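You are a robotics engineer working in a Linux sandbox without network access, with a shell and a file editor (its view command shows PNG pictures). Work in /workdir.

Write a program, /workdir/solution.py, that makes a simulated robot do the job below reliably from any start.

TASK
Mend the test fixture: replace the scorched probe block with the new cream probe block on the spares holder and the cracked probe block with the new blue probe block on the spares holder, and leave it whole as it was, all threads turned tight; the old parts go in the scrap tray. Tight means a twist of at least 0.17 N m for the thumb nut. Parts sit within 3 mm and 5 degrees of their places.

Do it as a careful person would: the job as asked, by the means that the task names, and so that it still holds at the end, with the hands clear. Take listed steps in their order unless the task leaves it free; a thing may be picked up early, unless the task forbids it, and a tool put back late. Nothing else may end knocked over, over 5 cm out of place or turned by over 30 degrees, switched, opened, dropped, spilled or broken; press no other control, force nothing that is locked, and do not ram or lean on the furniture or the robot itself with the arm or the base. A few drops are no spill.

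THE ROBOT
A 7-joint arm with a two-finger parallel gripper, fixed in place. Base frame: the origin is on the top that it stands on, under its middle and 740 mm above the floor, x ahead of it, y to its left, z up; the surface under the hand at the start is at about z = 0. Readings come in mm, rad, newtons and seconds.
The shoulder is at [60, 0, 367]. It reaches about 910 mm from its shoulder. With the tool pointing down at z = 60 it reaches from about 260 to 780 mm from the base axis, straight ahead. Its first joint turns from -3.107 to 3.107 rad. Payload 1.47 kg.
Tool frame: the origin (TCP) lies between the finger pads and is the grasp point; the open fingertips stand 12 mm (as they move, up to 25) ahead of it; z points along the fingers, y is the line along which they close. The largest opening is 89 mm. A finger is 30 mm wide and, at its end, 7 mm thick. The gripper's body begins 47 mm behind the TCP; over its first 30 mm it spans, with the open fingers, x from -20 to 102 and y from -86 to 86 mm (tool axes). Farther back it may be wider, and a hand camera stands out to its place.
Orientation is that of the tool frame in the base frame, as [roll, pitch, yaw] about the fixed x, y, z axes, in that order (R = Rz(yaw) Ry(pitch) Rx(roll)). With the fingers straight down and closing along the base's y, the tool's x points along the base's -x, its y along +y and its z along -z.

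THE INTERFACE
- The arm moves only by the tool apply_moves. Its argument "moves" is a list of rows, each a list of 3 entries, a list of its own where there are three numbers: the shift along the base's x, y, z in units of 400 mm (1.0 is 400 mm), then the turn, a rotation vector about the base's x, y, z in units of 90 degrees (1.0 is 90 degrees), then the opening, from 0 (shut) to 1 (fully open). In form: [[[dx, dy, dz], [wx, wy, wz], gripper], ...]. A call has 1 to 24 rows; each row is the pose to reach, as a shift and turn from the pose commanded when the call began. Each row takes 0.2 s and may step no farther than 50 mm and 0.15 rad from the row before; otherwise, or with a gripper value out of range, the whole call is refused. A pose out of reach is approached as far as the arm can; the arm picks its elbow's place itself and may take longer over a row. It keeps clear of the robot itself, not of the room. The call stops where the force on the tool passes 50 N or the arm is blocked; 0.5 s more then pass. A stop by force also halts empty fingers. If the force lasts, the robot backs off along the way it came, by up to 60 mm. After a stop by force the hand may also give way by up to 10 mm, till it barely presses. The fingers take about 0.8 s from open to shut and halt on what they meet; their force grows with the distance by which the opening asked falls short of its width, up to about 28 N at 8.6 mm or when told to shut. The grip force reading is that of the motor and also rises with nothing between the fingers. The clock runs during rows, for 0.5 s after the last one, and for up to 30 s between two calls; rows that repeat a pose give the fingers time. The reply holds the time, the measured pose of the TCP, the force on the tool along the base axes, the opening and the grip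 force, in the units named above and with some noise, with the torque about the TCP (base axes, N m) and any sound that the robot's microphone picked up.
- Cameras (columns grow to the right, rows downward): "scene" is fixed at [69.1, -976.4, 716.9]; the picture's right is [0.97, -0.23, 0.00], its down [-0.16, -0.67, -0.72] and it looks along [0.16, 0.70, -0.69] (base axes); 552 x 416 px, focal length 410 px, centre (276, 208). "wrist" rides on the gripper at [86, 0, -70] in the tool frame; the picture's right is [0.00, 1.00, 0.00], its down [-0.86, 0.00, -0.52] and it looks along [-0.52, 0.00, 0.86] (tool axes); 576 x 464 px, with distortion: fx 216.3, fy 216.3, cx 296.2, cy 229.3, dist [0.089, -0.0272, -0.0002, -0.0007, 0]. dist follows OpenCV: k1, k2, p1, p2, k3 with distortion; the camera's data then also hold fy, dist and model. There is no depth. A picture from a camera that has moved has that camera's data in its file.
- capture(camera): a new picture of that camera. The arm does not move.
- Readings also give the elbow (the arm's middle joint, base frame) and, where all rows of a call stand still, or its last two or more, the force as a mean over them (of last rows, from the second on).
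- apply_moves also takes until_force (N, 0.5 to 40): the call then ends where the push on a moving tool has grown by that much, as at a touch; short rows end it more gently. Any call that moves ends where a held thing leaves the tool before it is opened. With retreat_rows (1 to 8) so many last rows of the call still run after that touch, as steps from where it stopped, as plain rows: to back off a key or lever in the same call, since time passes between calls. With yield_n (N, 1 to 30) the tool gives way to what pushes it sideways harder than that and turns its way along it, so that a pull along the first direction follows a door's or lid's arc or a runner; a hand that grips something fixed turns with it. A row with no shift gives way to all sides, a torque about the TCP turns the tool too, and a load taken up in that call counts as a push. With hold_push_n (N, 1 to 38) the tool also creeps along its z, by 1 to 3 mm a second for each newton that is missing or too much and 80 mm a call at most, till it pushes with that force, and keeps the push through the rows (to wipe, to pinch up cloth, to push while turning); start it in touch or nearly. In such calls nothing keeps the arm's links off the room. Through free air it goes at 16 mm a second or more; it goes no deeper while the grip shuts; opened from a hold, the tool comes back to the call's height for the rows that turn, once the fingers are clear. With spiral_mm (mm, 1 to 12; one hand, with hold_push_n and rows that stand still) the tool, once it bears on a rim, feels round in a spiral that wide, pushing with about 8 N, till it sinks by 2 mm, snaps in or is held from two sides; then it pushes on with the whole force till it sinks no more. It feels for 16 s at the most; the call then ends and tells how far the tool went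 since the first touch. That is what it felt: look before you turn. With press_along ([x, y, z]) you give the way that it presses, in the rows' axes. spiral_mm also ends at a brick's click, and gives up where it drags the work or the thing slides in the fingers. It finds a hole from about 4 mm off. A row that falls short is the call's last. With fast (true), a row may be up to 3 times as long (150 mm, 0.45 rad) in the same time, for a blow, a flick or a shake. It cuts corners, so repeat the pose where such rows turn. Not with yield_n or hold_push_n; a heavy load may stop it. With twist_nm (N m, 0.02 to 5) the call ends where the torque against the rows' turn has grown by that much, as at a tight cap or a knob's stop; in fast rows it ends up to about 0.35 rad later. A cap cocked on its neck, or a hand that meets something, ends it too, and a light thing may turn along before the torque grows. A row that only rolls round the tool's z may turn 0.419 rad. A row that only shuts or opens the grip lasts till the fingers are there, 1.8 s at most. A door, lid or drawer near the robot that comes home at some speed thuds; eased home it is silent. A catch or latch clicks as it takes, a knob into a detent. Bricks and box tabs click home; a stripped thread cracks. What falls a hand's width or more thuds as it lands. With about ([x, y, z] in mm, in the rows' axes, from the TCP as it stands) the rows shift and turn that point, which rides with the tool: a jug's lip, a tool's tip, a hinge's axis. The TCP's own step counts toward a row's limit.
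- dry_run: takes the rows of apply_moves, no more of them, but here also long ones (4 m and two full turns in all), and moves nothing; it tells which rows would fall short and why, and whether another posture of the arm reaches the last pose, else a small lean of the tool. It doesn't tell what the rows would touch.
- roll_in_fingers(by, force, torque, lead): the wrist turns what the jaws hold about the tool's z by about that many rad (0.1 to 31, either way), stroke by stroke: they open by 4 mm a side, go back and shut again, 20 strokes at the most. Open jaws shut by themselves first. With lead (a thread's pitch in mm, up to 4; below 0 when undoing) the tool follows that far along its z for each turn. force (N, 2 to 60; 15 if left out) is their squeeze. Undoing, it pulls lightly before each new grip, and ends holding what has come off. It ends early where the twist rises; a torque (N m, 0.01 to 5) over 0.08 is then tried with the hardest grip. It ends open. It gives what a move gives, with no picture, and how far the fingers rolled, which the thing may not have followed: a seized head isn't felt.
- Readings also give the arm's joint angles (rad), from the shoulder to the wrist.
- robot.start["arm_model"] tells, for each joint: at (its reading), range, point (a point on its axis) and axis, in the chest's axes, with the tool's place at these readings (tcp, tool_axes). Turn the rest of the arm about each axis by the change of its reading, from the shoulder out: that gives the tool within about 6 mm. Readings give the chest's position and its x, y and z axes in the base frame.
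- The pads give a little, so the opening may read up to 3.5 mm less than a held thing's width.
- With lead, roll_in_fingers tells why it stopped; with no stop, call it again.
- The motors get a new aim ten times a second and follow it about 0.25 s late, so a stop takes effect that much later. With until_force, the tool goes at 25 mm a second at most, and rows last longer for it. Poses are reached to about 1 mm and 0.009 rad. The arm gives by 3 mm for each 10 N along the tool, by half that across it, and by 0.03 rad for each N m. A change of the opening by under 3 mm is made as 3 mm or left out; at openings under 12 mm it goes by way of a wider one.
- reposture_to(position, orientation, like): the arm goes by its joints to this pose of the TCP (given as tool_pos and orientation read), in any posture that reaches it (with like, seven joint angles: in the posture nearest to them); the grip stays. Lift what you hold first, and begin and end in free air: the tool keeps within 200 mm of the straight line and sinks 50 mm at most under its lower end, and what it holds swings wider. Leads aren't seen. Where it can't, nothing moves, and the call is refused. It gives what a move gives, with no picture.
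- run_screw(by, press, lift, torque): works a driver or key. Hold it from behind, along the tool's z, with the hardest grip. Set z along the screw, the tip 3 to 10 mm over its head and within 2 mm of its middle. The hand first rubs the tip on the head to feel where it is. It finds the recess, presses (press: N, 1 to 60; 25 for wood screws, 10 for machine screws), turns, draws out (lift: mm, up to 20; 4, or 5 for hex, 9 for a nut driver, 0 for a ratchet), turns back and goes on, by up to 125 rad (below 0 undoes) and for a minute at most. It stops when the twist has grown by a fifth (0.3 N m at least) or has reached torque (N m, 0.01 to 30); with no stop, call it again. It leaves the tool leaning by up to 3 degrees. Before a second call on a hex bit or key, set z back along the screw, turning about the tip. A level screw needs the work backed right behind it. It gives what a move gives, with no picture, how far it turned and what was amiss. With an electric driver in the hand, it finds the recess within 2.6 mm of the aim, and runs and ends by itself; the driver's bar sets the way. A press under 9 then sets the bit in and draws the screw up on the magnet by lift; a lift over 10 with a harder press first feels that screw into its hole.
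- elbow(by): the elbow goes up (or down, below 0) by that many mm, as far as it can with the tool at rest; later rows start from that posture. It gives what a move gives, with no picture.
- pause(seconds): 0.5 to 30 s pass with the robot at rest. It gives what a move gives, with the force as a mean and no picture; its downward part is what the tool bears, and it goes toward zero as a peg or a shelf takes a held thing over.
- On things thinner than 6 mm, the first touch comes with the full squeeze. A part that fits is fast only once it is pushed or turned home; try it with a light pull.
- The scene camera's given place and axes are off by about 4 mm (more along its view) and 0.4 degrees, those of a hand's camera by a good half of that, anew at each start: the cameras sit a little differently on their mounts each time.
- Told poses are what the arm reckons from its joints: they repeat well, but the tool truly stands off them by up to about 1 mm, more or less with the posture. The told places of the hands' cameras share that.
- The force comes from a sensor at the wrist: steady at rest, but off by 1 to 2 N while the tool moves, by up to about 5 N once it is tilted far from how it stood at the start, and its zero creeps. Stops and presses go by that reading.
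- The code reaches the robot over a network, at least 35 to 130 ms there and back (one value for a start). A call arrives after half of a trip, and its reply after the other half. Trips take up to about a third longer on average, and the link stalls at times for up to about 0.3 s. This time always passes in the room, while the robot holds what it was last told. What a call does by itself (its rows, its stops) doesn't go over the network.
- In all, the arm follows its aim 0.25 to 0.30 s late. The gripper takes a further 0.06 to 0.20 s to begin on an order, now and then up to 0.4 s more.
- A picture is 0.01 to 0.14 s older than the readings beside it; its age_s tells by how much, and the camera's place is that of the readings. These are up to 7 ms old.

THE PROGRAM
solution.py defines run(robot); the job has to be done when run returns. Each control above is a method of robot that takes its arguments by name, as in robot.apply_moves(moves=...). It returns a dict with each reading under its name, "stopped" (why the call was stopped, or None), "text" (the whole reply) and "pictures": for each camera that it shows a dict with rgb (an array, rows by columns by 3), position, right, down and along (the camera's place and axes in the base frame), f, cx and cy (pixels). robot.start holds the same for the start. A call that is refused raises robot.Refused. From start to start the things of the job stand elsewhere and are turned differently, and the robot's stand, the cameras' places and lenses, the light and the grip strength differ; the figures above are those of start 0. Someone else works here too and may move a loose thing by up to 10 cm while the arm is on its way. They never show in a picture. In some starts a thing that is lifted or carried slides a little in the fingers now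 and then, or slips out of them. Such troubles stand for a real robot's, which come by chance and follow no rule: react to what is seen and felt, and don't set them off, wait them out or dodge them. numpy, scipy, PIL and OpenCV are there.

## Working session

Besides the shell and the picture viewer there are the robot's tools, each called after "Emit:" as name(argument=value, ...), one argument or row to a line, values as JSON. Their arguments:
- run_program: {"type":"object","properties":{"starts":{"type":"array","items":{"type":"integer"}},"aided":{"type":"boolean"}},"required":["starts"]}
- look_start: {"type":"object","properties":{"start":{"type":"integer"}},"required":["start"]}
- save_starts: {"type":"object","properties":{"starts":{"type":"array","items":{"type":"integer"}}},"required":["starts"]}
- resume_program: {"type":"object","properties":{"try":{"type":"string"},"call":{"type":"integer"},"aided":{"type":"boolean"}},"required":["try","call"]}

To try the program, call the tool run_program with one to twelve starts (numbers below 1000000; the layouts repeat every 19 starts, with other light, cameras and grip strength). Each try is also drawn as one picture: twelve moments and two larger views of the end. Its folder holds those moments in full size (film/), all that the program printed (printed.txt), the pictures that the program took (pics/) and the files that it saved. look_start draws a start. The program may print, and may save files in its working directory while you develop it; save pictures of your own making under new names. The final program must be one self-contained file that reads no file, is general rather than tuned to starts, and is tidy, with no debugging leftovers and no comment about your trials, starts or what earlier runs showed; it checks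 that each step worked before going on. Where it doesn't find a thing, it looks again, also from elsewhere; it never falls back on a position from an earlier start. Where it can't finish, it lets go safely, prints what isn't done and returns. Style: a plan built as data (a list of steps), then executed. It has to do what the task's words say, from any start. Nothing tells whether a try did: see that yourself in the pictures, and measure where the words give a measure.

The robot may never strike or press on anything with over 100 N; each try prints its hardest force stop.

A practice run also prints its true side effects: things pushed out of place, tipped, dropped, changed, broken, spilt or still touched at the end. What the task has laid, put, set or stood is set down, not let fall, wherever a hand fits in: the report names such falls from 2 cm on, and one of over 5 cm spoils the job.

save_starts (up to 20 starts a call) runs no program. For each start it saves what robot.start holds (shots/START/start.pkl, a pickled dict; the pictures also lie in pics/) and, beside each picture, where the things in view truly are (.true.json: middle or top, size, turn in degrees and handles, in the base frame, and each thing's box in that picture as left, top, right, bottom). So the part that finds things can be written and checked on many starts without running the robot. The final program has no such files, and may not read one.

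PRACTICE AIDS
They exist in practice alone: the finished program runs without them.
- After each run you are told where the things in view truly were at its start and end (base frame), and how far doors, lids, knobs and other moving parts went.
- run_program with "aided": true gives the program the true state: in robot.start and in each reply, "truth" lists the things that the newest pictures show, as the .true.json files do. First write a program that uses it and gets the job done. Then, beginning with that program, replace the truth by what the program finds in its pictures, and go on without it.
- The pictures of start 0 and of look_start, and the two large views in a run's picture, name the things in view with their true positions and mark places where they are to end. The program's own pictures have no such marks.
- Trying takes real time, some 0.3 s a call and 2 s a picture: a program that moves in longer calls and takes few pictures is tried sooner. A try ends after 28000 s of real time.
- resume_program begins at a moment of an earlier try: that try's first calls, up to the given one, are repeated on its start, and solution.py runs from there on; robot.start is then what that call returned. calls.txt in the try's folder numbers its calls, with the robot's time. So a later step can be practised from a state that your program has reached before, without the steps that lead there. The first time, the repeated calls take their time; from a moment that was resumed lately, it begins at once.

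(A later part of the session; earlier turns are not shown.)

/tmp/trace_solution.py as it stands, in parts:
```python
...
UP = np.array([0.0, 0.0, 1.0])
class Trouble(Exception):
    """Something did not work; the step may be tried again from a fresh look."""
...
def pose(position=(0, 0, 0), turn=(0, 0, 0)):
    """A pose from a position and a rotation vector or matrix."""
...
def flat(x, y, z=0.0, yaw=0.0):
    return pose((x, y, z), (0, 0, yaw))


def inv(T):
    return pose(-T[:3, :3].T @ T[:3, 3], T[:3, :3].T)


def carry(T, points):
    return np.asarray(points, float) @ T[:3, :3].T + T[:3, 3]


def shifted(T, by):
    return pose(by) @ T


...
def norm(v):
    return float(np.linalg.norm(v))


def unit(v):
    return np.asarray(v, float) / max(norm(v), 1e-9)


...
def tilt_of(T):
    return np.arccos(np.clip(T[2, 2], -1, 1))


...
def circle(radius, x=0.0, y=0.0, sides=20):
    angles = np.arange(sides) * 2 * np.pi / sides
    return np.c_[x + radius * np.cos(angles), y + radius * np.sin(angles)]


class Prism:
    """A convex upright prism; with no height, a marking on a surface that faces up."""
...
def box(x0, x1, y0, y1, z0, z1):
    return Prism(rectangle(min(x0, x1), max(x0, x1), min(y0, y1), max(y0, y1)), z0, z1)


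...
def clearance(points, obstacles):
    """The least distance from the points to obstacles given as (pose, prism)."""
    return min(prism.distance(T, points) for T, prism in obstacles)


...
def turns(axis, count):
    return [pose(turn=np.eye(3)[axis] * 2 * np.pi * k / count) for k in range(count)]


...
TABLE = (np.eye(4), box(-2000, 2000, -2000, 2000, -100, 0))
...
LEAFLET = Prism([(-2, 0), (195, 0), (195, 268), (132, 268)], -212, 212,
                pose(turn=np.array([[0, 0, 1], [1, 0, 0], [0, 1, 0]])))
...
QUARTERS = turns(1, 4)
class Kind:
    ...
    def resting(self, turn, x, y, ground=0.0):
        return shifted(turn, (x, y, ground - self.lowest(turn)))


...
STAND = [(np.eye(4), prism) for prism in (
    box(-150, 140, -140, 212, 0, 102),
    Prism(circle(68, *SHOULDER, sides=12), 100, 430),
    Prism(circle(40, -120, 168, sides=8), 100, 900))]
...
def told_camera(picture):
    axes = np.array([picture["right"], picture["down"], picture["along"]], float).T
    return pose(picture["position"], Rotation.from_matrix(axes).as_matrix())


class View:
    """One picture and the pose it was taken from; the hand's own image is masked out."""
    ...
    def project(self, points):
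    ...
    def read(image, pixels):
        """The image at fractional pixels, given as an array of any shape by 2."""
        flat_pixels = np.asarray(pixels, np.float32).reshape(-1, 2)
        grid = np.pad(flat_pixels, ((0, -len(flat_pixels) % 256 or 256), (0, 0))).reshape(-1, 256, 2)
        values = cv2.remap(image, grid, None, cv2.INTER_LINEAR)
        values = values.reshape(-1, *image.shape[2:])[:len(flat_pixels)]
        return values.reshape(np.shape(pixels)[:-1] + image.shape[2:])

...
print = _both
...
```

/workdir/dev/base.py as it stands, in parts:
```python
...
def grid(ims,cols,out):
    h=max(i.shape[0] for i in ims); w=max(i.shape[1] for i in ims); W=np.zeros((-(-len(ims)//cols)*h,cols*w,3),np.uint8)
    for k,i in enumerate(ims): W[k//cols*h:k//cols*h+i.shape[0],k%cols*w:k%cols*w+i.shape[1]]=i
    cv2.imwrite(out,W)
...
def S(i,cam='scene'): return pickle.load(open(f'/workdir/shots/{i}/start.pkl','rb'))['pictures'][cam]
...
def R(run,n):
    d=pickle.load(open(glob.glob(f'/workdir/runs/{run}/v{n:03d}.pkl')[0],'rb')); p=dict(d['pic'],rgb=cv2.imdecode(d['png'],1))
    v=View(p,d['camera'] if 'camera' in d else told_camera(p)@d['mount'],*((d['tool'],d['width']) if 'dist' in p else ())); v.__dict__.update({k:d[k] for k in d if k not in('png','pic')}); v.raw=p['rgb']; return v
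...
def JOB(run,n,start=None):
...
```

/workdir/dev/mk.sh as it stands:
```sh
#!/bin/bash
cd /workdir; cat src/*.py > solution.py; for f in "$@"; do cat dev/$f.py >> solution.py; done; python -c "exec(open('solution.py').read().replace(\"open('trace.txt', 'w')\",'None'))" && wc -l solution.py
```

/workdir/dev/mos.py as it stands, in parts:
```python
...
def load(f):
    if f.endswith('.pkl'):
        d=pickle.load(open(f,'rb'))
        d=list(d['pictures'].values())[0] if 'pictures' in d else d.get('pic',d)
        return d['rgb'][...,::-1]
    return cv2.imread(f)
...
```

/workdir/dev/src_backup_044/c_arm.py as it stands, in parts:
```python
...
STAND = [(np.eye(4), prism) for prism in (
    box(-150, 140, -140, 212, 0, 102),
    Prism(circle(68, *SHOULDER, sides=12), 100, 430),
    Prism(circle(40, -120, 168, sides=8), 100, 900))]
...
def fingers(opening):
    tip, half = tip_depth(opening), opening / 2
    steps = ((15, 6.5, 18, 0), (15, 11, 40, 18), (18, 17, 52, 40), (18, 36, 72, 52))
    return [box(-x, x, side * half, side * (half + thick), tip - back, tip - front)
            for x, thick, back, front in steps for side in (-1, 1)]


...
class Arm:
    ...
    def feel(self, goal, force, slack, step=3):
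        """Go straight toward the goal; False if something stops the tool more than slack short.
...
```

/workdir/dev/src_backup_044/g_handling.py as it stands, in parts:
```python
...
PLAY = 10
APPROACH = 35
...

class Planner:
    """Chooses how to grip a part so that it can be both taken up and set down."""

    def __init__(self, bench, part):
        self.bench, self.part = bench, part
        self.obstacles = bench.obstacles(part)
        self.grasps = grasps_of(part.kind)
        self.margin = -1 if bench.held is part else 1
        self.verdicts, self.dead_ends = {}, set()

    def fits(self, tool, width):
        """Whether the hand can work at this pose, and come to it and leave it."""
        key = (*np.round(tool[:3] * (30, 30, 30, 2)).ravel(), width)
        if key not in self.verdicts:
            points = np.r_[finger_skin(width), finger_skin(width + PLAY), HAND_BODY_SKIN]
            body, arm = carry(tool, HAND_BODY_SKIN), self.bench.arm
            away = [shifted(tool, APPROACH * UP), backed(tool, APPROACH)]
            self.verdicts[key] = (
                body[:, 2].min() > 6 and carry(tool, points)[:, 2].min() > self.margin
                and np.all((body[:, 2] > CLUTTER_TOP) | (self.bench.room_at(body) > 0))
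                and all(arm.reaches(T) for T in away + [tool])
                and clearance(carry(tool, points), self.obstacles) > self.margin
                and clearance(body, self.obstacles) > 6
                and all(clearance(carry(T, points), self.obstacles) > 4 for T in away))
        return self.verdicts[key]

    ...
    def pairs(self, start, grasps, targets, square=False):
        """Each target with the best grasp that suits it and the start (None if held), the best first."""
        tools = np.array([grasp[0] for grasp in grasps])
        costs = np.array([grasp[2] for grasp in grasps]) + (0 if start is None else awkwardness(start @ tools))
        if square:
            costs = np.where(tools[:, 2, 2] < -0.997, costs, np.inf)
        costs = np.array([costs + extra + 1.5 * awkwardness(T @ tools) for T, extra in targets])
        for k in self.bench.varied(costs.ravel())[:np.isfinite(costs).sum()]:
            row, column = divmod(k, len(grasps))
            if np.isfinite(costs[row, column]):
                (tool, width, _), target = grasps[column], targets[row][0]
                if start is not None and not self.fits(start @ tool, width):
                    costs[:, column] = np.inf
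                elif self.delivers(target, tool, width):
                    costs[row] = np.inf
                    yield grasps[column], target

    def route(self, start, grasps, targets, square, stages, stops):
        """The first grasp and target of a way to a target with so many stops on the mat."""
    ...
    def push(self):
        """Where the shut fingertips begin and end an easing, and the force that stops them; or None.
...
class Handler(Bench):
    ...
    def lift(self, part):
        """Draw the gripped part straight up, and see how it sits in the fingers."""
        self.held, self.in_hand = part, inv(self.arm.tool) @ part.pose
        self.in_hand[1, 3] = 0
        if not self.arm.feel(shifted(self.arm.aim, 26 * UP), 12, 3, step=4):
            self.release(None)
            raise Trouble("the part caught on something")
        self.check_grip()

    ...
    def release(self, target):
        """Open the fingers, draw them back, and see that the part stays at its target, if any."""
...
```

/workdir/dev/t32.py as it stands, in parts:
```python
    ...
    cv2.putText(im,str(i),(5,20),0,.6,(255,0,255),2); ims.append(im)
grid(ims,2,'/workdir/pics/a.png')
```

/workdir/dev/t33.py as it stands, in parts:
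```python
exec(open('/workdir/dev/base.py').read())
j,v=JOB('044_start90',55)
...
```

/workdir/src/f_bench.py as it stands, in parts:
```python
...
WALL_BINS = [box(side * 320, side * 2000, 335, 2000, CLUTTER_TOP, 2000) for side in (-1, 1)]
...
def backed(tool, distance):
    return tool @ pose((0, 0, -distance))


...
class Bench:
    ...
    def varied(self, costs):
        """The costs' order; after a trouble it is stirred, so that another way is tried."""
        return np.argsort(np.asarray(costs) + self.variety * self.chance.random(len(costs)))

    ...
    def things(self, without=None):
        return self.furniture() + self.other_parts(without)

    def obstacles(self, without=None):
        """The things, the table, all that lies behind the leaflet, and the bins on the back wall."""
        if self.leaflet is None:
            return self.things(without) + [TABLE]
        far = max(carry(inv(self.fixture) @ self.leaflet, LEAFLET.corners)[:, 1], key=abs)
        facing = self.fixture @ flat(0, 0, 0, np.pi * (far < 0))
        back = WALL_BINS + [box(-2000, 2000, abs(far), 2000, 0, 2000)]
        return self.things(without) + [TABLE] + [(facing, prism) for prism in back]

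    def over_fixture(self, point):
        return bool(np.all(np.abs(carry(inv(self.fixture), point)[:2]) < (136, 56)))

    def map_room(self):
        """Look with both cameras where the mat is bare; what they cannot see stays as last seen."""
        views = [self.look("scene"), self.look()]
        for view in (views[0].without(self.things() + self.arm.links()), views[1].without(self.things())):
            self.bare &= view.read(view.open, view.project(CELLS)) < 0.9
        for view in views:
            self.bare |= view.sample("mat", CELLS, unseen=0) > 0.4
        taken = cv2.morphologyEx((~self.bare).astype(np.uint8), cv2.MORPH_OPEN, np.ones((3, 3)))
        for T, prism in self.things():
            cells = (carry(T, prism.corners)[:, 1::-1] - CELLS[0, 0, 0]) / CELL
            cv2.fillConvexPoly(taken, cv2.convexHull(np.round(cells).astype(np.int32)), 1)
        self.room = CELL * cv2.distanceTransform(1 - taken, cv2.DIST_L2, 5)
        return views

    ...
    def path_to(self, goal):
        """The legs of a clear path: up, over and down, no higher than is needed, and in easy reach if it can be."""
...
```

View /workdir/runs/051_start4/film.png

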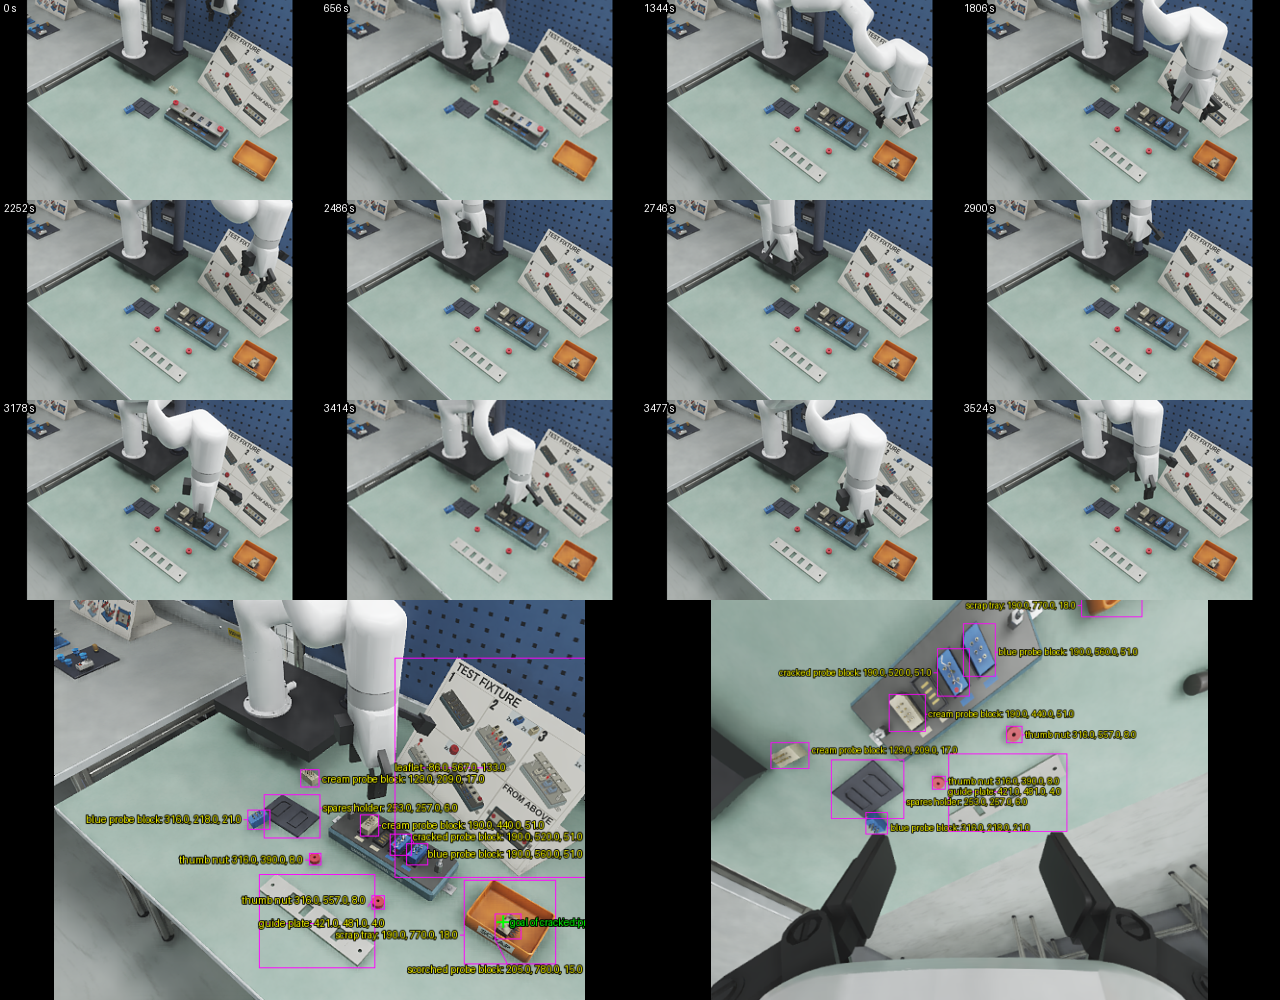

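```bash
cd /workdir; sed -n 1,75p runs/051_start4/trace.txt | cut -c1-170 | grep -v "call " | head -50; cat > dev/t34.py <<'E'
exec(open('/workdir/dev/base.py').read())
ims=[]
for n in map(int,sys.argv[2:]):
    v=R(sys.argv[1],n); im=(255*(v.raw[...,::-1]/255.)**0.6).astype(np.uint8).copy()
    for T,pr in STAND[:1]:
        for a,b,_,_ in pr.edges:
            P=np.linspace(pr.corners[a],pr.corners[b],40); uv=v.project(P)
            for q in uv:
                if np.all(np.abs(q)<2000): cv2.circle(im,tuple(np.round(q).astype(int)),1,(0,0,255),-1)
    cv2.putText(im,str(n),(5,20),0,.6,(255,0,255),2); ims.append(cv2.resize(im,None,fx=.8,fy=.8,interpolation=cv2.INTER_AREA))
grid(ims,3,'/workdir/pics/a.png')
E
python dev/t34.py 051_start4 1 8 9 10 233 234 241 274 576
```

```text
[0 p2] find_tray [187.5 777.1   0. ] yaw 90.3 tilt 0.0 
[0 p2] Done: look over the bench
[44 p7] calibrate [189.8 495.7] 90.34 [-1.2 -1.3  1. ] share 0.63 
[44 p7] calibrate [189.8 499.3] 90.37 [-1.2 -1.3  0.9] share 0.88 
[44 p7] calibrate [189.8 499.3] 90.37 [-1.2 -1.3  0.9] share 0.88 
[44 p7] calibrate [189.8 495.6] 90.33 [-1.3 -1.3  1. ] share 0.62 
[44 p7] calibrate [189.8 499.3] 90.37 [-1.2 -1.3  0.9] share 0.88 
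[44 p7] calibrate [189.8 499.3] 90.37 [-1.2 -1.3  0.9] share 0.88 
[44 p7] calibrate [192.6 493.3] 90.25 [-3.9  0.4  2.2] share 0.42 
[44 p7] calibrate [192.8 499.4] 90.36 [-1.3  1.6  2.4] share 0.46 
[44 p7] calibrate [192.8 499.4] 90.36 [-1.3  1.6  2.4] share 0.46 
[44 p7] calibrate [189.8 495.6] -89.69 [-1.5 -1.3  1.1] share 0.60 
[44 p7] calibrate [189.8 499.3] -89.64 [-1.2 -1.3  0.9] share 0.83 
[44 p7] calibrate [189.8 499.3] -89.64 [-1.2 -1.3  0.9] share 0.83 
[44 p7] calibrate [189.8 494.4] -89.67 [-1.3 -1.3  1.1] share 0.59 
[44 p7] calibrate [189.8 499.3] -89.64 [-1.2 -1.3  0.9] share 0.83 
[44 p7] calibrate [189.8 499.3] -89.64 [-1.2 -1.3  0.9] share 0.83 
[44 p7] calibrate [192.5 493.3] -89.87 [-4.4 -0.4  2.4] share 0.40 
[44 p7] calibrate [192.8 499.4] -89.64 [-1.3  1.6  2.4] share 0.45 
[44 p7] calibrate [192.8 499.4] -89.64 [-1.3  1.6  2.4] share 0.45 
[44 p7] Done: measure the fixture
[97 p15] result cream n2 s6 [-280.    59.5   18. ] yaw -9.8 tilt 85.2 share 0.00 lead 0.02 (2.7s)
[156 p28] result cream n3 s6 [-280.6   57.5   22.6] yaw 169.6 tilt 76.7 share 0.52 lead 0.02 (3.8s)
[172 p32] Trouble (find the new cream block): the part is nowhere to be seen
[220 p49] result cream n2 s6 [-280.4   59.2   23.6] yaw 170.2 tilt 84.2 share 0.00 lead 0.05 (2.6s)
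[238 p51] Trouble (find the new cream block): the part is nowhere to be seen
[264 p56] result cream n2 s6 [-278.8   60.6   24.5] yaw 169.7 tilt 91.2 share 0.44 lead 0.04 (2.7s)
[281 p58] result cream n4 s7 [-280.1   61.3   22. ] yaw 80.5 tilt 90.0 share 0.48 lead 0.02 (4.8s)
[292 p59] result cream n4 s14 [-279.4   62.8   23. ] yaw -8.7 tilt 81.4 share 0.45 lead 0.03 (5.9s)
[307 p60] result cream n4 s9 [-279.5   62.8   22.6] yaw 171.3 tilt 81.1 share 0.49 lead 0.07 (5.4s)
[340 p73] Trouble (find the new cream block): the part is nowhere to be seen
[384 p88] result cream n3 s6 [-279.7   61.8   22. ] yaw -10.4 tilt 90.0 share 0.39 lead 0.02 (3.8s)
[401 p92] Trouble (find the new cream block): the part is nowhere to be seen
[438 p98] result cream n3 s6 [-280.4   59.2   19.7] yaw 169.6 tilt 83.3 share 0.53 lead 0.00 (3.7s)
[469 p111] Trouble (find the new cream block): the part is nowhere to be seen
[490 p116] result cream n2 s6 [-260.9   48.2   27.2] yaw -104.2 tilt 131.5 share 0.36 lead 0.03 (2.6s)
[519 p129] Trouble (find the new cream block): the part is nowhere to be seen
[560 p143] result cream n2 s6 [-283.8   58.4   19. ] yaw 143.6 tilt 65.4 share 0.00 lead 0.00 (2.8s)
[575 p147] Trouble (find the new cream block): the part is nowhere to be seen
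[601 p155] result cream n2 s6 [-278.9   58.5   22.1] yaw -9.6 tilt 98.8 share 0.39 lead 0.02 (2.6s)
[610 p156] result cream n3 s7 [-280.2   61.    22. ] yaw 81.2 tilt 90.0 share 0.46 lead 0.01 (4.1s)
[634 p158] result cream n4 s14 [-280.1   61.1   22. ] yaw 80.1 tilt 90.0 share 0.52 lead 0.05 (5.9s)
[649 p159] result cream n4 s9 [-280.1   61.2   22. ] yaw -98.4 tilt 90.0 share 0.46 lead 0.00 (5.5s)
[663 p160] result cream n4 s16 [-280.    61.2   22. ] yaw -10.5 tilt 90.0 share 0.42 lead 0.03 (6.8s)
[687 p169] Trouble (find the new cream block): the part is nowhere to be seen
[725 p183] result cream n2 s6 [-279.9   59.3   18.6] yaw 170.4 tilt 83.2 share 0.00 lead 0.03 (2.6s)
[748 p185] result cream n4 s13 [-280.1   61.4   22. ] yaw 170.3 tilt 90.0 share 0.00 lead 0.01 (5.3s)
[763 p189] Trouble (find the new cream block): the part is nowhere to be seen
[781 p194] result cream n2 s6 [-278.5   60.9   21. ] yaw -100.7 tilt 99.2 share 0.57 lead 0.02 (2.7s)
```

View /workdir/pics/a.png

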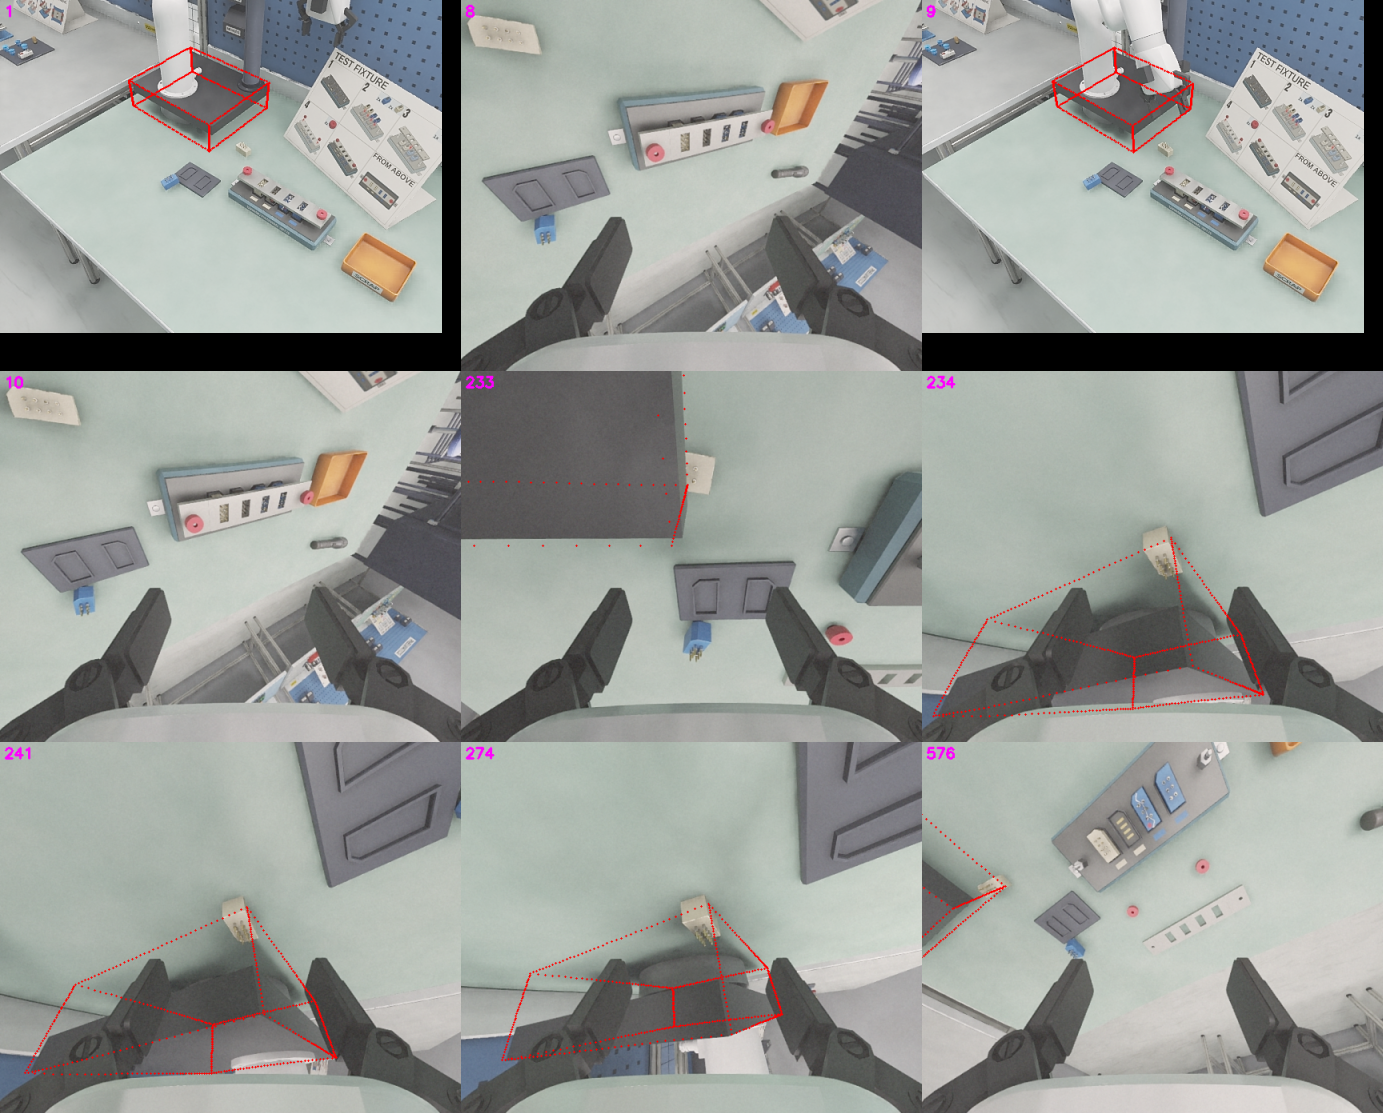

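```bash
cd /workdir; cat > dev/t35.py <<'E'
exec(open('/workdir/dev/base.py').read())
Z0,RAD,H,CX,CY=map(float,sys.argv[1:6])
MODEL=[box(-150,136,-136,210,Z0,100),Prism(circle(RAD,CX,CY,sides=24),0,H)]
ims=[]
def over(v,rgb,crop,sc):
    im=(255*(rgb[...,::-1]/255.)**0.45).astype(np.uint8); im=cv2.resize(im,None,fx=sc,fy=sc,interpolation=cv2.INTER_CUBIC)
    for pr,c in zip(MODEL,((0,0,255),(255,0,0))):
        for a,b,_,_ in pr.edges:
            for q in v.project(np.linspace(pr.corners[a],pr.corners[b],int(2+norm(pr.corners[a]-pr.corners[b])/14))):
                if np.all(np.abs(q)<2000): cv2.circle(im,tuple(np.round((q+.5)*sc-.5).astype(int)),1,c,-1)
    return im[crop[1]*sc:crop[3]*sc,crop[0]*sc:crop[2]*sc]
for n in (274,234):
    v=R('051_start4',n); ims.append(over(v,v.raw,(130,220,460,400),2))
for i in (4,3,16,11):
    p=S(i); v=View(p,told_camera(p)); c=np.round(v.project(np.array([0,30,50.]))).astype(int); x=max(0,c[0]-110); y=max(0,c[1]-60)
    ims.append(over(v,p['rgb'],(x,y,x+220,y+120),3))
grid(ims,2,'/workdir/pics/a.png')
E
python dev/t35.py 65 125 20 0 0
```

```text
(no output)
```

View /workdir/pics/a.png

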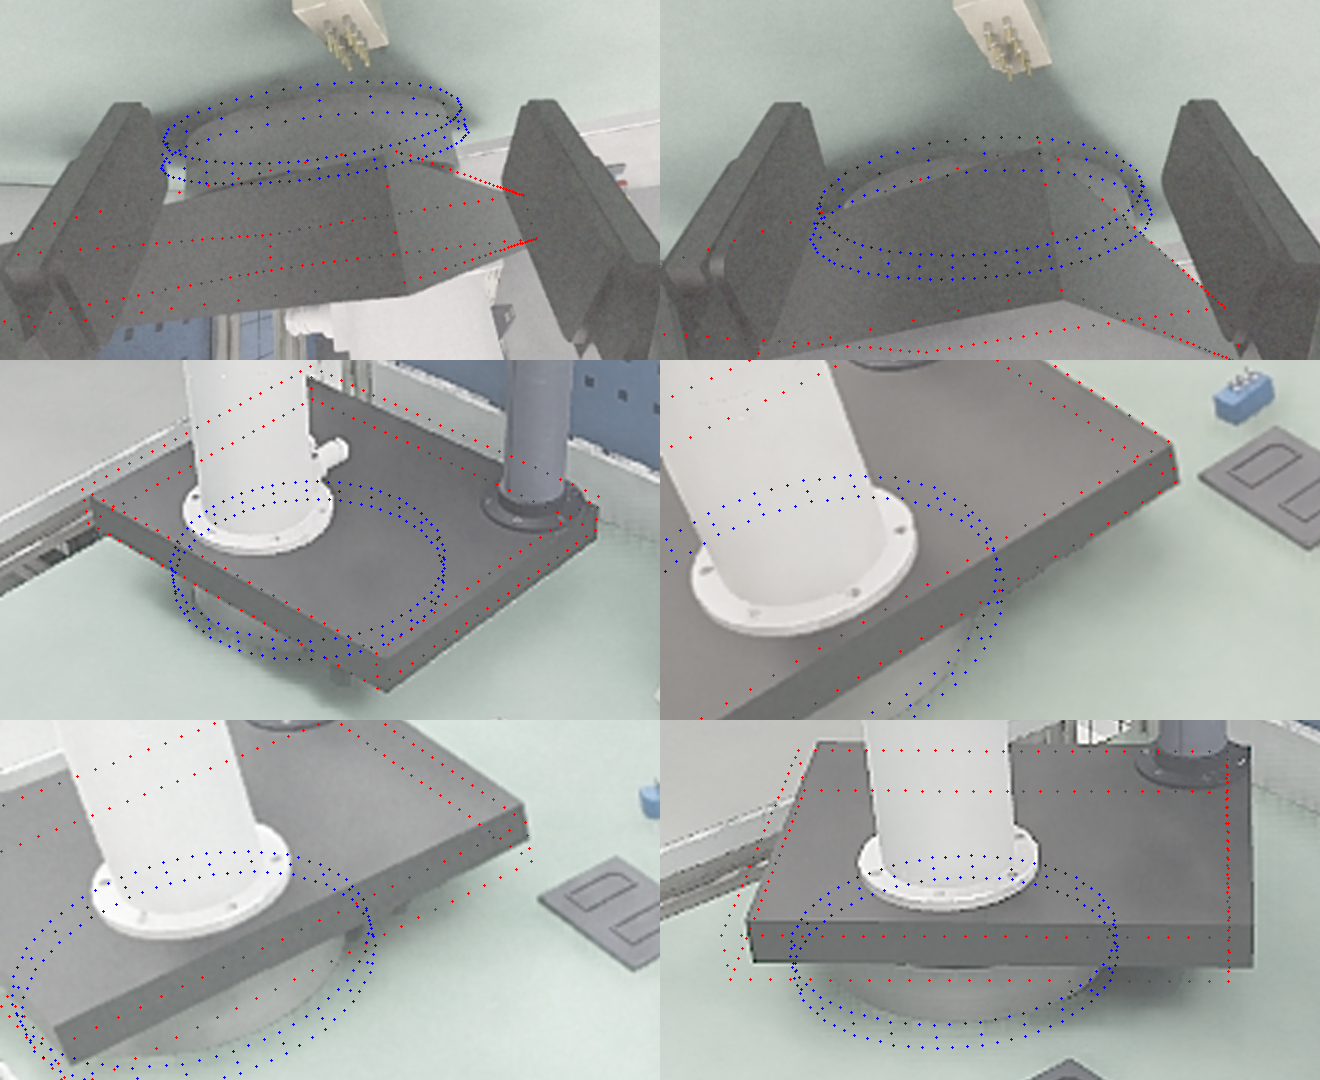

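```bash
cd /workdir; python - <<'E'
import pickle,glob,numpy as np
for i in sorted(map(lambda f:int(f.split('/')[1]),glob.glob('shots/*/start.pkl'))):
    s=pickle.load(open(f'shots/{i}/start.pkl','rb')); print(i,s['chest position'],np.round(s['arm_model']['point'][0],1),np.round(s['arm_model']['point'][1],1))
E
grep -n "STAND" src/*.py
```

```text
0 [0.0, -0.0, 367.1] [60.  0.  0.] [60.  0.  0.]
1 [0.0, 0.0, 367.0] [60.  0.  0.] [60.  0.  0.]
2 [0.1, -0.2, 367.2] [60.  0.  0.] [60.  0.  0.]
3 [0.0, -0.1, 367.0] [60.  0.  0.] [60.  0.  0.]
4 [0.1, -0.2, 367.2] [60.  0.  0.] [60.  0.  0.]
5 [0.1, 0.1, 367.0] [60.  0.  0.] [60.  0.  0.]
6 [-0.1, -0.1, 367.0] [60.  0.  0.] [60.  0.  0.]
7 [0.0, -0.1, 367.0] [60.  0.  0.] [60.  0.  0.]
8 [0.1, 0.2, 367.2] [60.  0.  0.] [60.  0.  0.]
9 [-0.1, -0.0, 367.1] [60.  0.  0.] [60.  0.  0.]
10 [-0.0, 0.0, 367.0] [60.  0.  0.] [60.  0.  0.]
11 [0.1, 0.0, 367.0] [60.  0.  0.] [60.  0.  0.]
12 [0.0, 0.1, 367.0] [60.  0.  0.] [60.  0.  0.]
13 [0.1, 0.0, 366.9] [60.  0.  0.] [60.  0.  0.]
14 [-0.1, -0.0, 367.0] [60.  0.  0.] [60.  0.  0.]
15 [0.2, -0.3, 367.2] [60.  0.  0.] [60.  0.  0.]
16 [0.0, -0.1, 367.1] [60.  0.  0.] [60.  0.  0.]
17 [0.1, -0.1, 366.8] [60.  0.  0.] [60.  0.  0.]
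18 [-0.1, -0.1, 367.0] [60.  0.  0.] [60.  0.  0.]
src/c_arm.py:7:STAND = [(np.eye(4), prism) for prism in (
src/f_bench.py:63:        return STAND + [(T, prism) for T, prisms in things if T is not None for prism in prisms]
src/f_bench.py:220:                and clearance(spot[None], STAND + [(self.leaflet, LEAFLET)]) > 5
```

```bash
cd /workdir; cat > dev/t36.py <<'E'
exec(open('/workdir/dev/base.py').read())
MODEL=[box(-150,136,-136,210,65,100),Prism(circle(125,0,0,sides=24),0,20)]
best={}
for d in sorted(glob.glob('/workdir/runs/0[345]*_start*')):
    lay=int(d.split('start')[1])%19
    for f in glob.glob(d+'/v*.pkl'):
        r=pickle.load(open(f,'rb'))
        if 'dist' not in r['pic'] or 'camera' not in r: continue
        C=r['camera']
        for c in ((136,210,80),(136,-136,80)):
            q=carry(inv(C),c)
            if q[2]>0 and abs(q[0]/q[2])<0.8 and -0.8<q[1]/q[2]<0.15:
                cost=norm(q)
                if cost<best.get(lay,(1e9,))[0]: best[lay]=(cost,d.split('/')[-1],int(f[-7:-4]),c)
ims=[]
for lay,(cost,d,n,c) in sorted(best.items()):
    v=R(d,n); im=(255*(v.raw[...,::-1]/255.)**0.5).astype(np.uint8).copy()
    for pr,col in zip(MODEL,((0,0,255),(255,0,0))):
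        for a,b,_,_ in pr.edges:
            P=np.linspace(pr.corners[a],pr.corners[b],int(2+norm(pr.corners[a]-pr.corners[b])/10)); Q=carry(inv(v.camera),P)
            for q in v.project(P[(Q[:,2]>0.55*np.linalg.norm(Q[:,:2],axis=1))]): cv2.circle(im,tuple(np.round(q).astype(int)),1,col,-1)
    u=np.clip(np.round(v.project(np.array(c,float))).astype(int),(140,120),(436,344)); im=im[u[1]-120:u[1]+120,u[0]-140:u[0]+140].copy()
    cv2.putText(im,f'{lay} {cost:.0f}',(5,20),0,.6,(255,0,255),2); ims.append(im)
grid(ims,5,'/workdir/pics/a.png')
E
python dev/t36.py
```

```text
(no output)
```

View /workdir/pics/a.png

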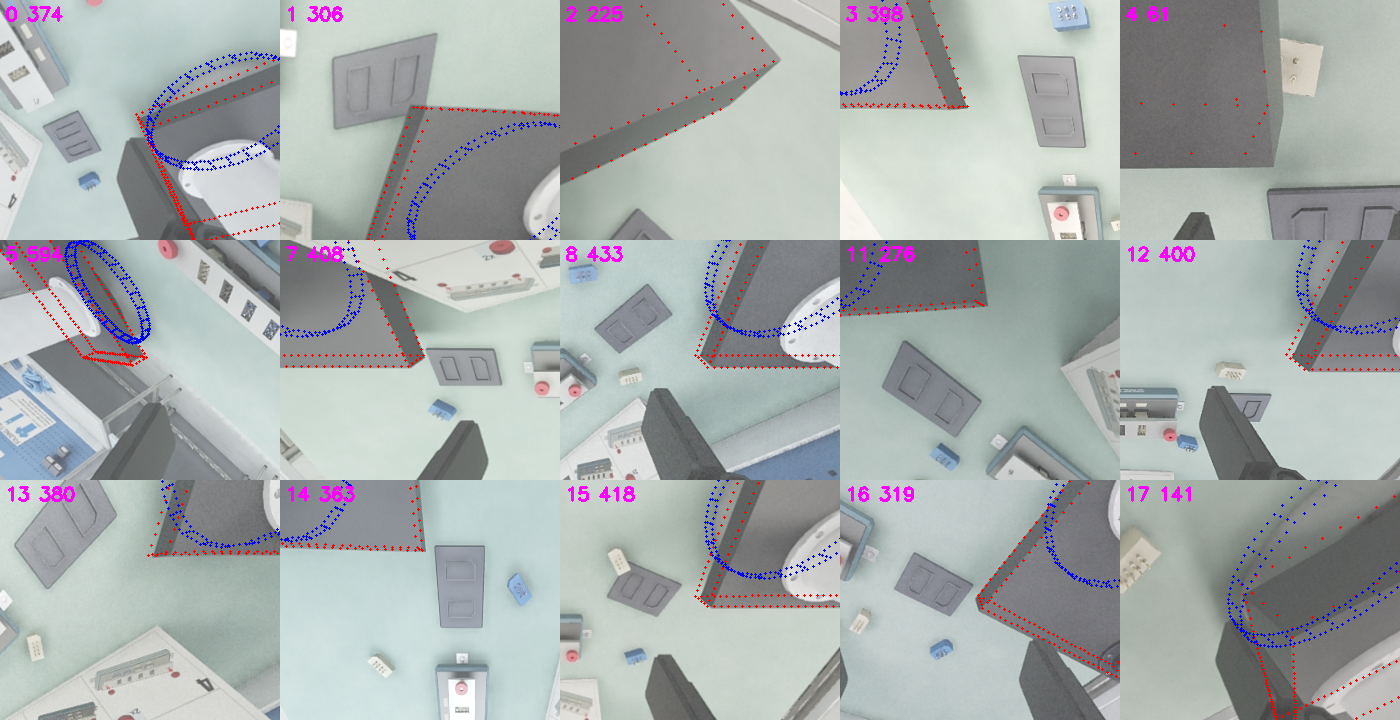

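```bash
cd /workdir; grep -n "steps farther" -B8 -A10 runs/051_start1006/trace.txt | cut -c1-200; ls -d runs/*_start4; grep -h "result cream" runs/0[1-4]*_start4/trace.txt | head -5; grep -n "class Kind" -A45 src/b_parts.py; grep -n "def circle" -A5 src/*.py
```

```text
261-[1254 p124] route stops 1 w 44 grasp [19.3 -0.2 28.1] to [-409.6  246.4   11. ] yaw -90.0 tilt 0.0 
262-[1264 p124] call elbow 200 z 131.5 w 43.7 j [-1.796, 1.297, 1.152, 2.484, -3.065, 0.586, 1.655] None {} 
263-[1266 p125] refit_held d [-0.  -0.  -0.1] [ 0. -0. -0.] share 0.73 kept 0.73 at [-409.5  245.9   30.8] yaw -90.1 tilt 0.0 
264-[1270 p125] feel True short [0.  0.1 4.7] F [-0.7, -1.1, 0.9] M [0.05, -0.14, 0.17] stopped in row 13: the force on the tool changed b 
265-[1271 p125] set_opening 53.7 -> 53.6 
266-[1273 p126] confirm [-409.4  246.6   11. ] yaw -90.7 tilt 0.0 d [ 0.2 -0.2  0. ] share 0.81
267-[1273 p126] route stops 0 w 44 grasp [ 6.7 -0.  24.8] to [-20.  -0.  45.] yaw 0.0 tilt 0.0 
268-[1282 p126] call elbow 200 z 119.6 w 53.6 j [-1.775, 2.053, 1.532, 2.438, -2.162, 1.555, 3.058] None {} 
269:[1282 p126] Trouble (fit the new cream block): row 1 steps farther than a row can; nothing moved
270-[1283 p126] call pause  z 119.6 w 53.6 j [-1.775, 2.053, 1.532, 2.438, -2.162, 1.555, 3.058] None {} 
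271-[1288 p126] call pause  z 149.4 w 53.6 j [-1.738, 2.04, 1.628, 2.449, -2.093, 1.611, 3.072] None {} 
272-[1289 p126] call elbow 200 z 149.4 w 53.6 j [-1.738, 2.04, 1.628, 2.449, -2.093, 1.611, 3.072] None {} 
273-[1289 p126] route stops 0 w 44 grasp [ 6.7 -0.  24.8] to [-20.  -0.  45.] yaw 0.0 tilt 0.0 
274-[1292 p126] follow {} it ended elsewhere at [-406.7  223.5  149.3] yaw -49.8 tilt 155.7 w 53.6 
275-[1292 p126] Trouble (fit the new cream block): a move did not arrive: it ended elsewhere
276-[1293 p126] call pause  z 149.3 w 53.6 j [-1.742, 2.04, 1.628, 2.447, -2.093, 1.609, 3.068] None {} 
277-[1294 p126] call elbow 200 z 149.3 w 53.6 j [-1.742, 2.04, 1.628, 2.447, -2.093, 1.609, 3.068] None {} 
278-[1294 p126] route stops 0 w 44 grasp [ 7.3  0.  27.2] to [-20.  -0.  45.] yaw 0.0 tilt 0.0 
279-[1303 p126] call elbow 200 z 83.8 w 53.6 j [-1.136, 0.707, 0.819, 2.257, -1.292, 0.384, 0.724] None {} 
runs/012_start4
runs/051_start4
62:class Kind:
63-    """What is known of a kind of part, in a frame at the middle of what the fingers grip."""
64-
65-    def __init__(self, shape, seat, grips, depths, offsets, rests, lies, twins, spins, pins=(), fall=0):
66-        self.shape = shape
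67-        self.seat = seat        # its height in the fixture
68-        self.grips = grips      # (turn that takes y to the closing line, width, cost)
69-        self.depths = depths    # how far the fingertips may pass its middle, best first
70-        self.offsets = offsets  # how far the fingers may stand beside its middle
71-        self.rests = rests      # the ways it can be set down, upright first
72-        self.lies = lies        # the ways it may be found lying, but for its twins
73-        self.twins = twins      # turns that leave it looking nearly the same
74-        self.spins = spins      # turns that change nothing
75-        self.fall = fall        # how far it may hang over the mat when leaning fingers touch down
76-        self.pins = np.array(pins, float).reshape(-1, 3)
77-        self.solids = shape.solids + ([box(-6, 6, -13, 13, 11, 22)] if len(pins) else [])
78-        self.skin = skin(self.solids, 8)
79-        self.size = np.linalg.norm(shape.corners, axis=1).max()
80-
81-    def lowest(self, T):
82-        return carry(T, self.skin)[:, 2].min()
83-
84-    def resting(self, turn, x, y, ground=0.0):
85-        return shifted(turn, (x, y, ground - self.lowest(turn)))
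86-
87-
88-def block_kind(outline, pin_rows):
89-    return Kind(Shape([Prism(outline, -11, 11)], 2.5, 1.0), seat=45,
90-                grips=[(turn, *grip) for turn, grip in zip(turns(2, 4), [(44, 0), (22, 0.7)] * 2)],
91-                depths=(1, -2, -4.5, -7), offsets=(0, 8, -8, 15, -15),
92-                rests=QUARTERS + [SIDEWAYS, inv(SIDEWAYS)], lies=turns(1, 16)[:4] + [QUARTERS[2], SIDEWAYS],
93-                twins=[a @ b for a in QUARTERS for b in turns(2, 2)], spins=turns(2, 1),
94-                pins=list(itertools.product((-4, 4), pin_rows, (13, 16, 19))))
95-
96-
97-BLOCKS = {"cream": block_kind([(-11, -22), (11, -22), (11, 16), (5, 22), (-11, 22)], (-11, -3.7, 3.7, 11)),
98-          "blue": block_kind([(-11, -22), (11, -22), (11, 22), (-5, 22), (-11, 16)], (-9, 0, 9))}
99-PLATE = Kind(Shape([box(-126, 126, -25, 25, -4, 4)] + [marking(x, 0, 7.8, 14.8, 4) for x in POCKETS], 4),
100-             seat=60, grips=[(turn, 50, 0) for turn in turns(2, 2)], depths=(2, 0), offsets=(0, 25, -25),
101-             rests=turns(0, 1), lies=turns(0, 1), twins=turns(0, 1), spins=turns(2, 2))
102-NUT = Kind(Shape([Prism(circle(12), -5, 5), Prism(circle(7), -10, -5), Prism(circle(3.1), 5, 5)], 4),
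103-           seat=74, grips=[(turn, 24, 0) for turn in turns(2, 12)], depths=(6.5, 3, 0), offsets=(0, 7, -7, 13, -13),
104-           rests=[QUARTERS[0], QUARTERS[2]] + [QUARTERS[1] @ spin for spin in turns(2, 12)[:6]],
105-           lies=turns(1, 8)[:5], twins=turns(1, 2), spins=turns(2, 12), fall=8)
106-
107-
src/a_geometry.py:104:def circle(radius, x=0.0, y=0.0, sides=20):
src/a_geometry.py-105-    angles = np.arange(sides) * 2 * np.pi / sides
src/a_geometry.py-106-    return np.c_[x + radius * np.cos(angles), y + radius * np.sin(angles)]
src/a_geometry.py-107-
src/a_geometry.py-108-
src/a_geometry.py-109-class Prism:grep: runs/0[1-4]*_start4/trace.txt: No such file or directory
```

```bash
cd /workdir; cp -r src dev/src_backup_051; python - <<'E'
def sub(p,a,b):
    s=open(p).read(); assert s.count(a)==1,(p,a,s.count(a)); open(p,'w').write(s.replace(a,b))
sub('src/c_arm.py','''    box(-150, 140, -140, 212, 0, 102),
''','''    box(-150, 140, -140, 213, 63, 102),
    Prism(circle(132, sides=12), 0, 63),
''')
s=open('src/f_bench.py').read()
old=s[s.index('    def obstacles(self, without=None):'):s.index('    def over_fixture')]
sub('src/f_bench.py',old,'''    def back_wall(self):
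        """All that lies behind the leaflet, and the bins that hang to either side of it."""
        if self.leaflet is None:
            return []
        far = max(carry(inv(self.fixture) @ self.leaflet, LEAFLET.corners)[:, 1], key=abs)
        facing = self.fixture @ flat(0, 0, 0, np.pi * (far < 0))
        return [(facing, prism) for prism in WALL_BINS + [box(-2000, 2000, abs(far), 2000, 0, 2000)]]

    def obstacles(self, without=None):
        return self.things(without) + self.back_wall() + [TABLE]

''')
sub('src/f_bench.py','''        for T, prism in self.things():
            cells =''','''        for T, prism in self.things() + self.back_wall():
            cells =''')
G='src/g_handling.py'
sub(G,'''class Planner:
''','''def way_out(kind, T):
    """The level shift that gets a part at T from under the stand's overhang; none in the open."""
    points, outward = carry(T, kind.skin), unit(T[:3, 3] * (1, 1, 0))
    length = next(length for length in itertools.count(0, 10)
                  if clearance(points + length * outward + 55 * UP, STAND) > 12)
    return length * outward


class Planner:
''')
sub(G,'''    def fits(self, tool, width):
        """Whether the hand can work at this pose, and come to it and leave it."""''','''    def fits(self, tool, width, out=0):
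        """Whether the hand can work at this pose, and come to it and leave it, after any shift out."""''')
sub(G,'''away = [shifted(tool, APPROACH * UP), backed(tool, APPROACH)]''','''away = [shifted(tool, out + APPROACH * UP), backed(tool, APPROACH)]''')
sub(G,'''        for k in self.bench.varied(costs.ravel())[:np.isfinite(costs).sum()]:
''','''        out = 0 if start is None else way_out(self.part.kind, start)
        for k in self.bench.varied(costs.ravel())[:np.isfinite(costs).sum()]:
''')
sub(G,'''not self.fits(start @ tool, width):''','''not self.fits(start @ tool, width, out):''')
sub(G,'''        """Draw the gripped part straight up, and see how it sits in the fingers."""''','''        """Draw the gripped part into the open and straight up, and see how it sits in the fingers."""''')
sub(G,'''        if not self.arm.feel(shifted(self.arm.aim, 26 * UP), 12, 3, step=4):
            self.release(None)
            raise Trouble("the part caught on something")
''','''        start, out = self.arm.aim, way_out(part.kind, part.pose)
        for rise in (6, 26) if out.any() else (26,):
            if not self.arm.feel(shifted(start, out + rise * UP), 12, 3, step=4):
                self.release(None)
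                raise Trouble("the part caught on something")
''')
E
cat > dev/t37.py <<'E'
exec(open('/workdir/dev/base.py').read())
j,v=JOB('051_start4',230)
b=j.parts['new cream block']; b.lost=False
for x,y,yaw,rest in [(129,209,171,0),(129,209,81,0),(120,190,171,0),(100,200,171,0),(100,215,81,0),(135,150,171,0),(135,150,81,0),(150,100,81,0),(110,170,30,0),(60,205,0,0),(60,205,90,0),(129,209,171,1),(60,230,0,0),(160,160,0,0)]:
    b.pose=b.kind.resting(flat(0,0,0,np.radians(yaw))@QUARTERS[rest],x,y); pl=Planner(j,b); t=time.time()
    tg=[(b.home,0)]; r=pl.route(b.pose,pl.grasps,tg,False,[],0); n=0
    if not r:
        st=[[(b.kind.resting(flat(0,0,0,np.pi/2)@sp@rs,450,250),1.3*tilt_of(rs)**2) for rs in b.kind.rests for sp in turns(2,8)]]
        for n in (1,2,3):
            r=pl.route(b.pose,pl.grasps,tg,False,st[0],n)
            if r: break
    msg='None' if not r else f"stops {n} w {r[0][1]} lean {np.degrees(tilt_of(b.pose@r[0][0]@pose(turn=(np.pi,0,0)))):.0f}"
    if r: j.arm.opening=r[0][1]+PLAY; msg+=f" path {j.path_to(backed(b.pose@r[0][0],APPROACH)) is not None}"
    else: msg+=f" push {pl.push() is not None}"
    print((x,y,yaw,rest),'out',way_out(b.kind,b.pose),msg,round(time.time()-t,1))
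E
python dev/t37.py
```

```text
(129, 209, 171, 0) out [26.26 42.55  0.  ] stops 0 w 22 lean 30 path True 1.6
(129, 209, 81, 0) out [21.01 34.04  0.  ] stops 0 w 44 lean 30 path True 1.0
(120, 190, 171, 0) out [37.38 59.18  0.  ] None push False 6.9
(100, 200, 171, 0) out [26.83 53.67  0.  ] None push False 6.8
(100, 215, 81, 0) out [12.65 27.2   0.  ] stops 0 w 44 lean 30 path True 1.5
(135, 150, 171, 0) out [33.45 37.16  0.  ] stops 1 w 44 lean 30 path True 2.2
(135, 150, 81, 0) out [46.83 52.03  0.  ] stops 1 w 22 lean 30 path True 3.2
(150, 100, 81, 0) out [33.28 22.19  0.  ] stops 0 w 22 lean 30 path True 1.7
(110, 170, 30, 0) out [48.89 75.56  0.  ] None push False 7.3
(60, 205, 0, 0) out [14.04 47.99  0.  ] stops 1 w 22 lean 30 path True 2.7
(60, 205, 90, 0) out [11.24 38.39  0.  ] stops 1 w 44 lean 30 path True 2.4
(129, 209, 171, 1) out [26.26 42.55  0.  ] None push False 5.4
(60, 230, 0, 0) out [ 5.05 19.35  0.  ] stops 0 w 22 lean 15 path True 0.3
(160, 160, 0, 0) out [7.07 7.07 0.  ] stops 0 w 44 lean 15 path True 0.2
```

```bash
cd /workdir; dev/mk.sh trace; awk '$2>85 && $2<102' runs/051_start4/calls.txt
```

```text
1936 solution.py
55 85.2 s apply_moves
56 86.7 s apply_moves
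57 86.8 s capture
58 88.6 s apply_moves
59 93.2 s apply_moves
60 94.5 s reposture_to
61 95.8 s apply_moves
62 97.2 s apply_moves
63 97.3 s capture
64 101.8 s apply_moves
```

Emit:
resume_program(
  try="051_start4",
  call=57,
  aided=true,
)

```text
start 4: the program crashed; ended at 87 s after 0 calls; force stops 0; side effects: none; picture: runs/052_start4/film.png
truly, at the start (base frame, mm): cream probe block middle [190.0, 440.0, 51.0], turned 90.0 degrees; cream probe block middle [76.0, 286.0, 17.0], turned 172.0 degrees; blue probe block middle [316.0, 218.0, 21.0], turned 72.0 degrees; blue probe block middle [190.0, 560.0, 51.0], turned 90.0 degrees; guide plate middle [190.0, 500.0, 60.0], turned 90.0 degrees; thumb nut middle [190.0, 388.0, 72.0], turned 90.0 degrees; thumb nut middle [190.0, 612.0, 72.0], turned 90.0 degrees; scorched probe block middle [190.0, 480.0, 51.0], turned 90.0 degrees; cracked probe block middle [190.0, 520.0, 51.0], turned 90.0 degrees; scrap top [190.0, 770.0, 4.0], turned 90.0 degrees; leaflet middle [-86.0, 567.0, 133.0], turned 72.0 degrees
truly, at the end (base frame, mm): cream probe block middle [190.0, 440.0, 51.0], turned 90.0 degrees; cream probe block middle [129.0, 209.0, 17.0], turned 171.0 degrees; blue probe block middle [316.0, 218.0, 21.0], turned 72.0 degrees; blue probe block middle [190.0, 560.0, 51.0], turned 90.0 degrees; guide plate middle [190.0, 500.0, 60.0], turned 90.0 degrees; thumb nut middle [190.0, 388.0, 72.0], turned 90.0 degrees; thumb nut middle [190.0, 612.0, 72.0], turned 90.0 degrees; scorched probe block middle [190.0, 480.0, 51.0], turned 90.0 degrees; cracked probe block middle [190.0, 520.0, 51.0], turned 90.0 degrees; scrap top [190.0, 770.0, 4.0], turned 90.0 degrees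; spares holder middle [253.0, 257.0, 6.0], turned 91.0 degrees; leaflet middle [-86.0, 567.0, 133.0], turned 72.0 degrees
Traceback (most recent call last):
  File "solution.py", line 1929, in run
    try: _run(_Spy(robot))
         ~~~~^^^^^^^^^^^^^
  File "solution.py", line 1859, in run
    job = Job(robot)
  File "solution.py", line 1926, in _init2
    def _init2(s, r): _init(s, r); _job[0] = s
                      ~~~~~^^^^^^
  File "solution.py", line 976, in __init__
    self.scene_camera = told_camera(pictures["scene"])
                                    ~~~~~~~~^^^^^^^^^
KeyError: 'scene'

Traceback (most recent call last):
  File "solution.py", line 1931, in run
    _print('clock', _job[0].arm.reading['clock'], 'pictures', _n[0])
                    ^^^^^^^^^^^
AttributeError: 'NoneType' object has no attribute 'arm'
```

```bash
cd /workdir; d=$(ls -d runs/052*); grep -n "Trouble\|result cream" $d/trace.txt | cut -c1-170 | head -30; grep -n "Done: put the scorched" -A22 $d/trace.txt | cut -c1-190
```

```text
(no output)
```

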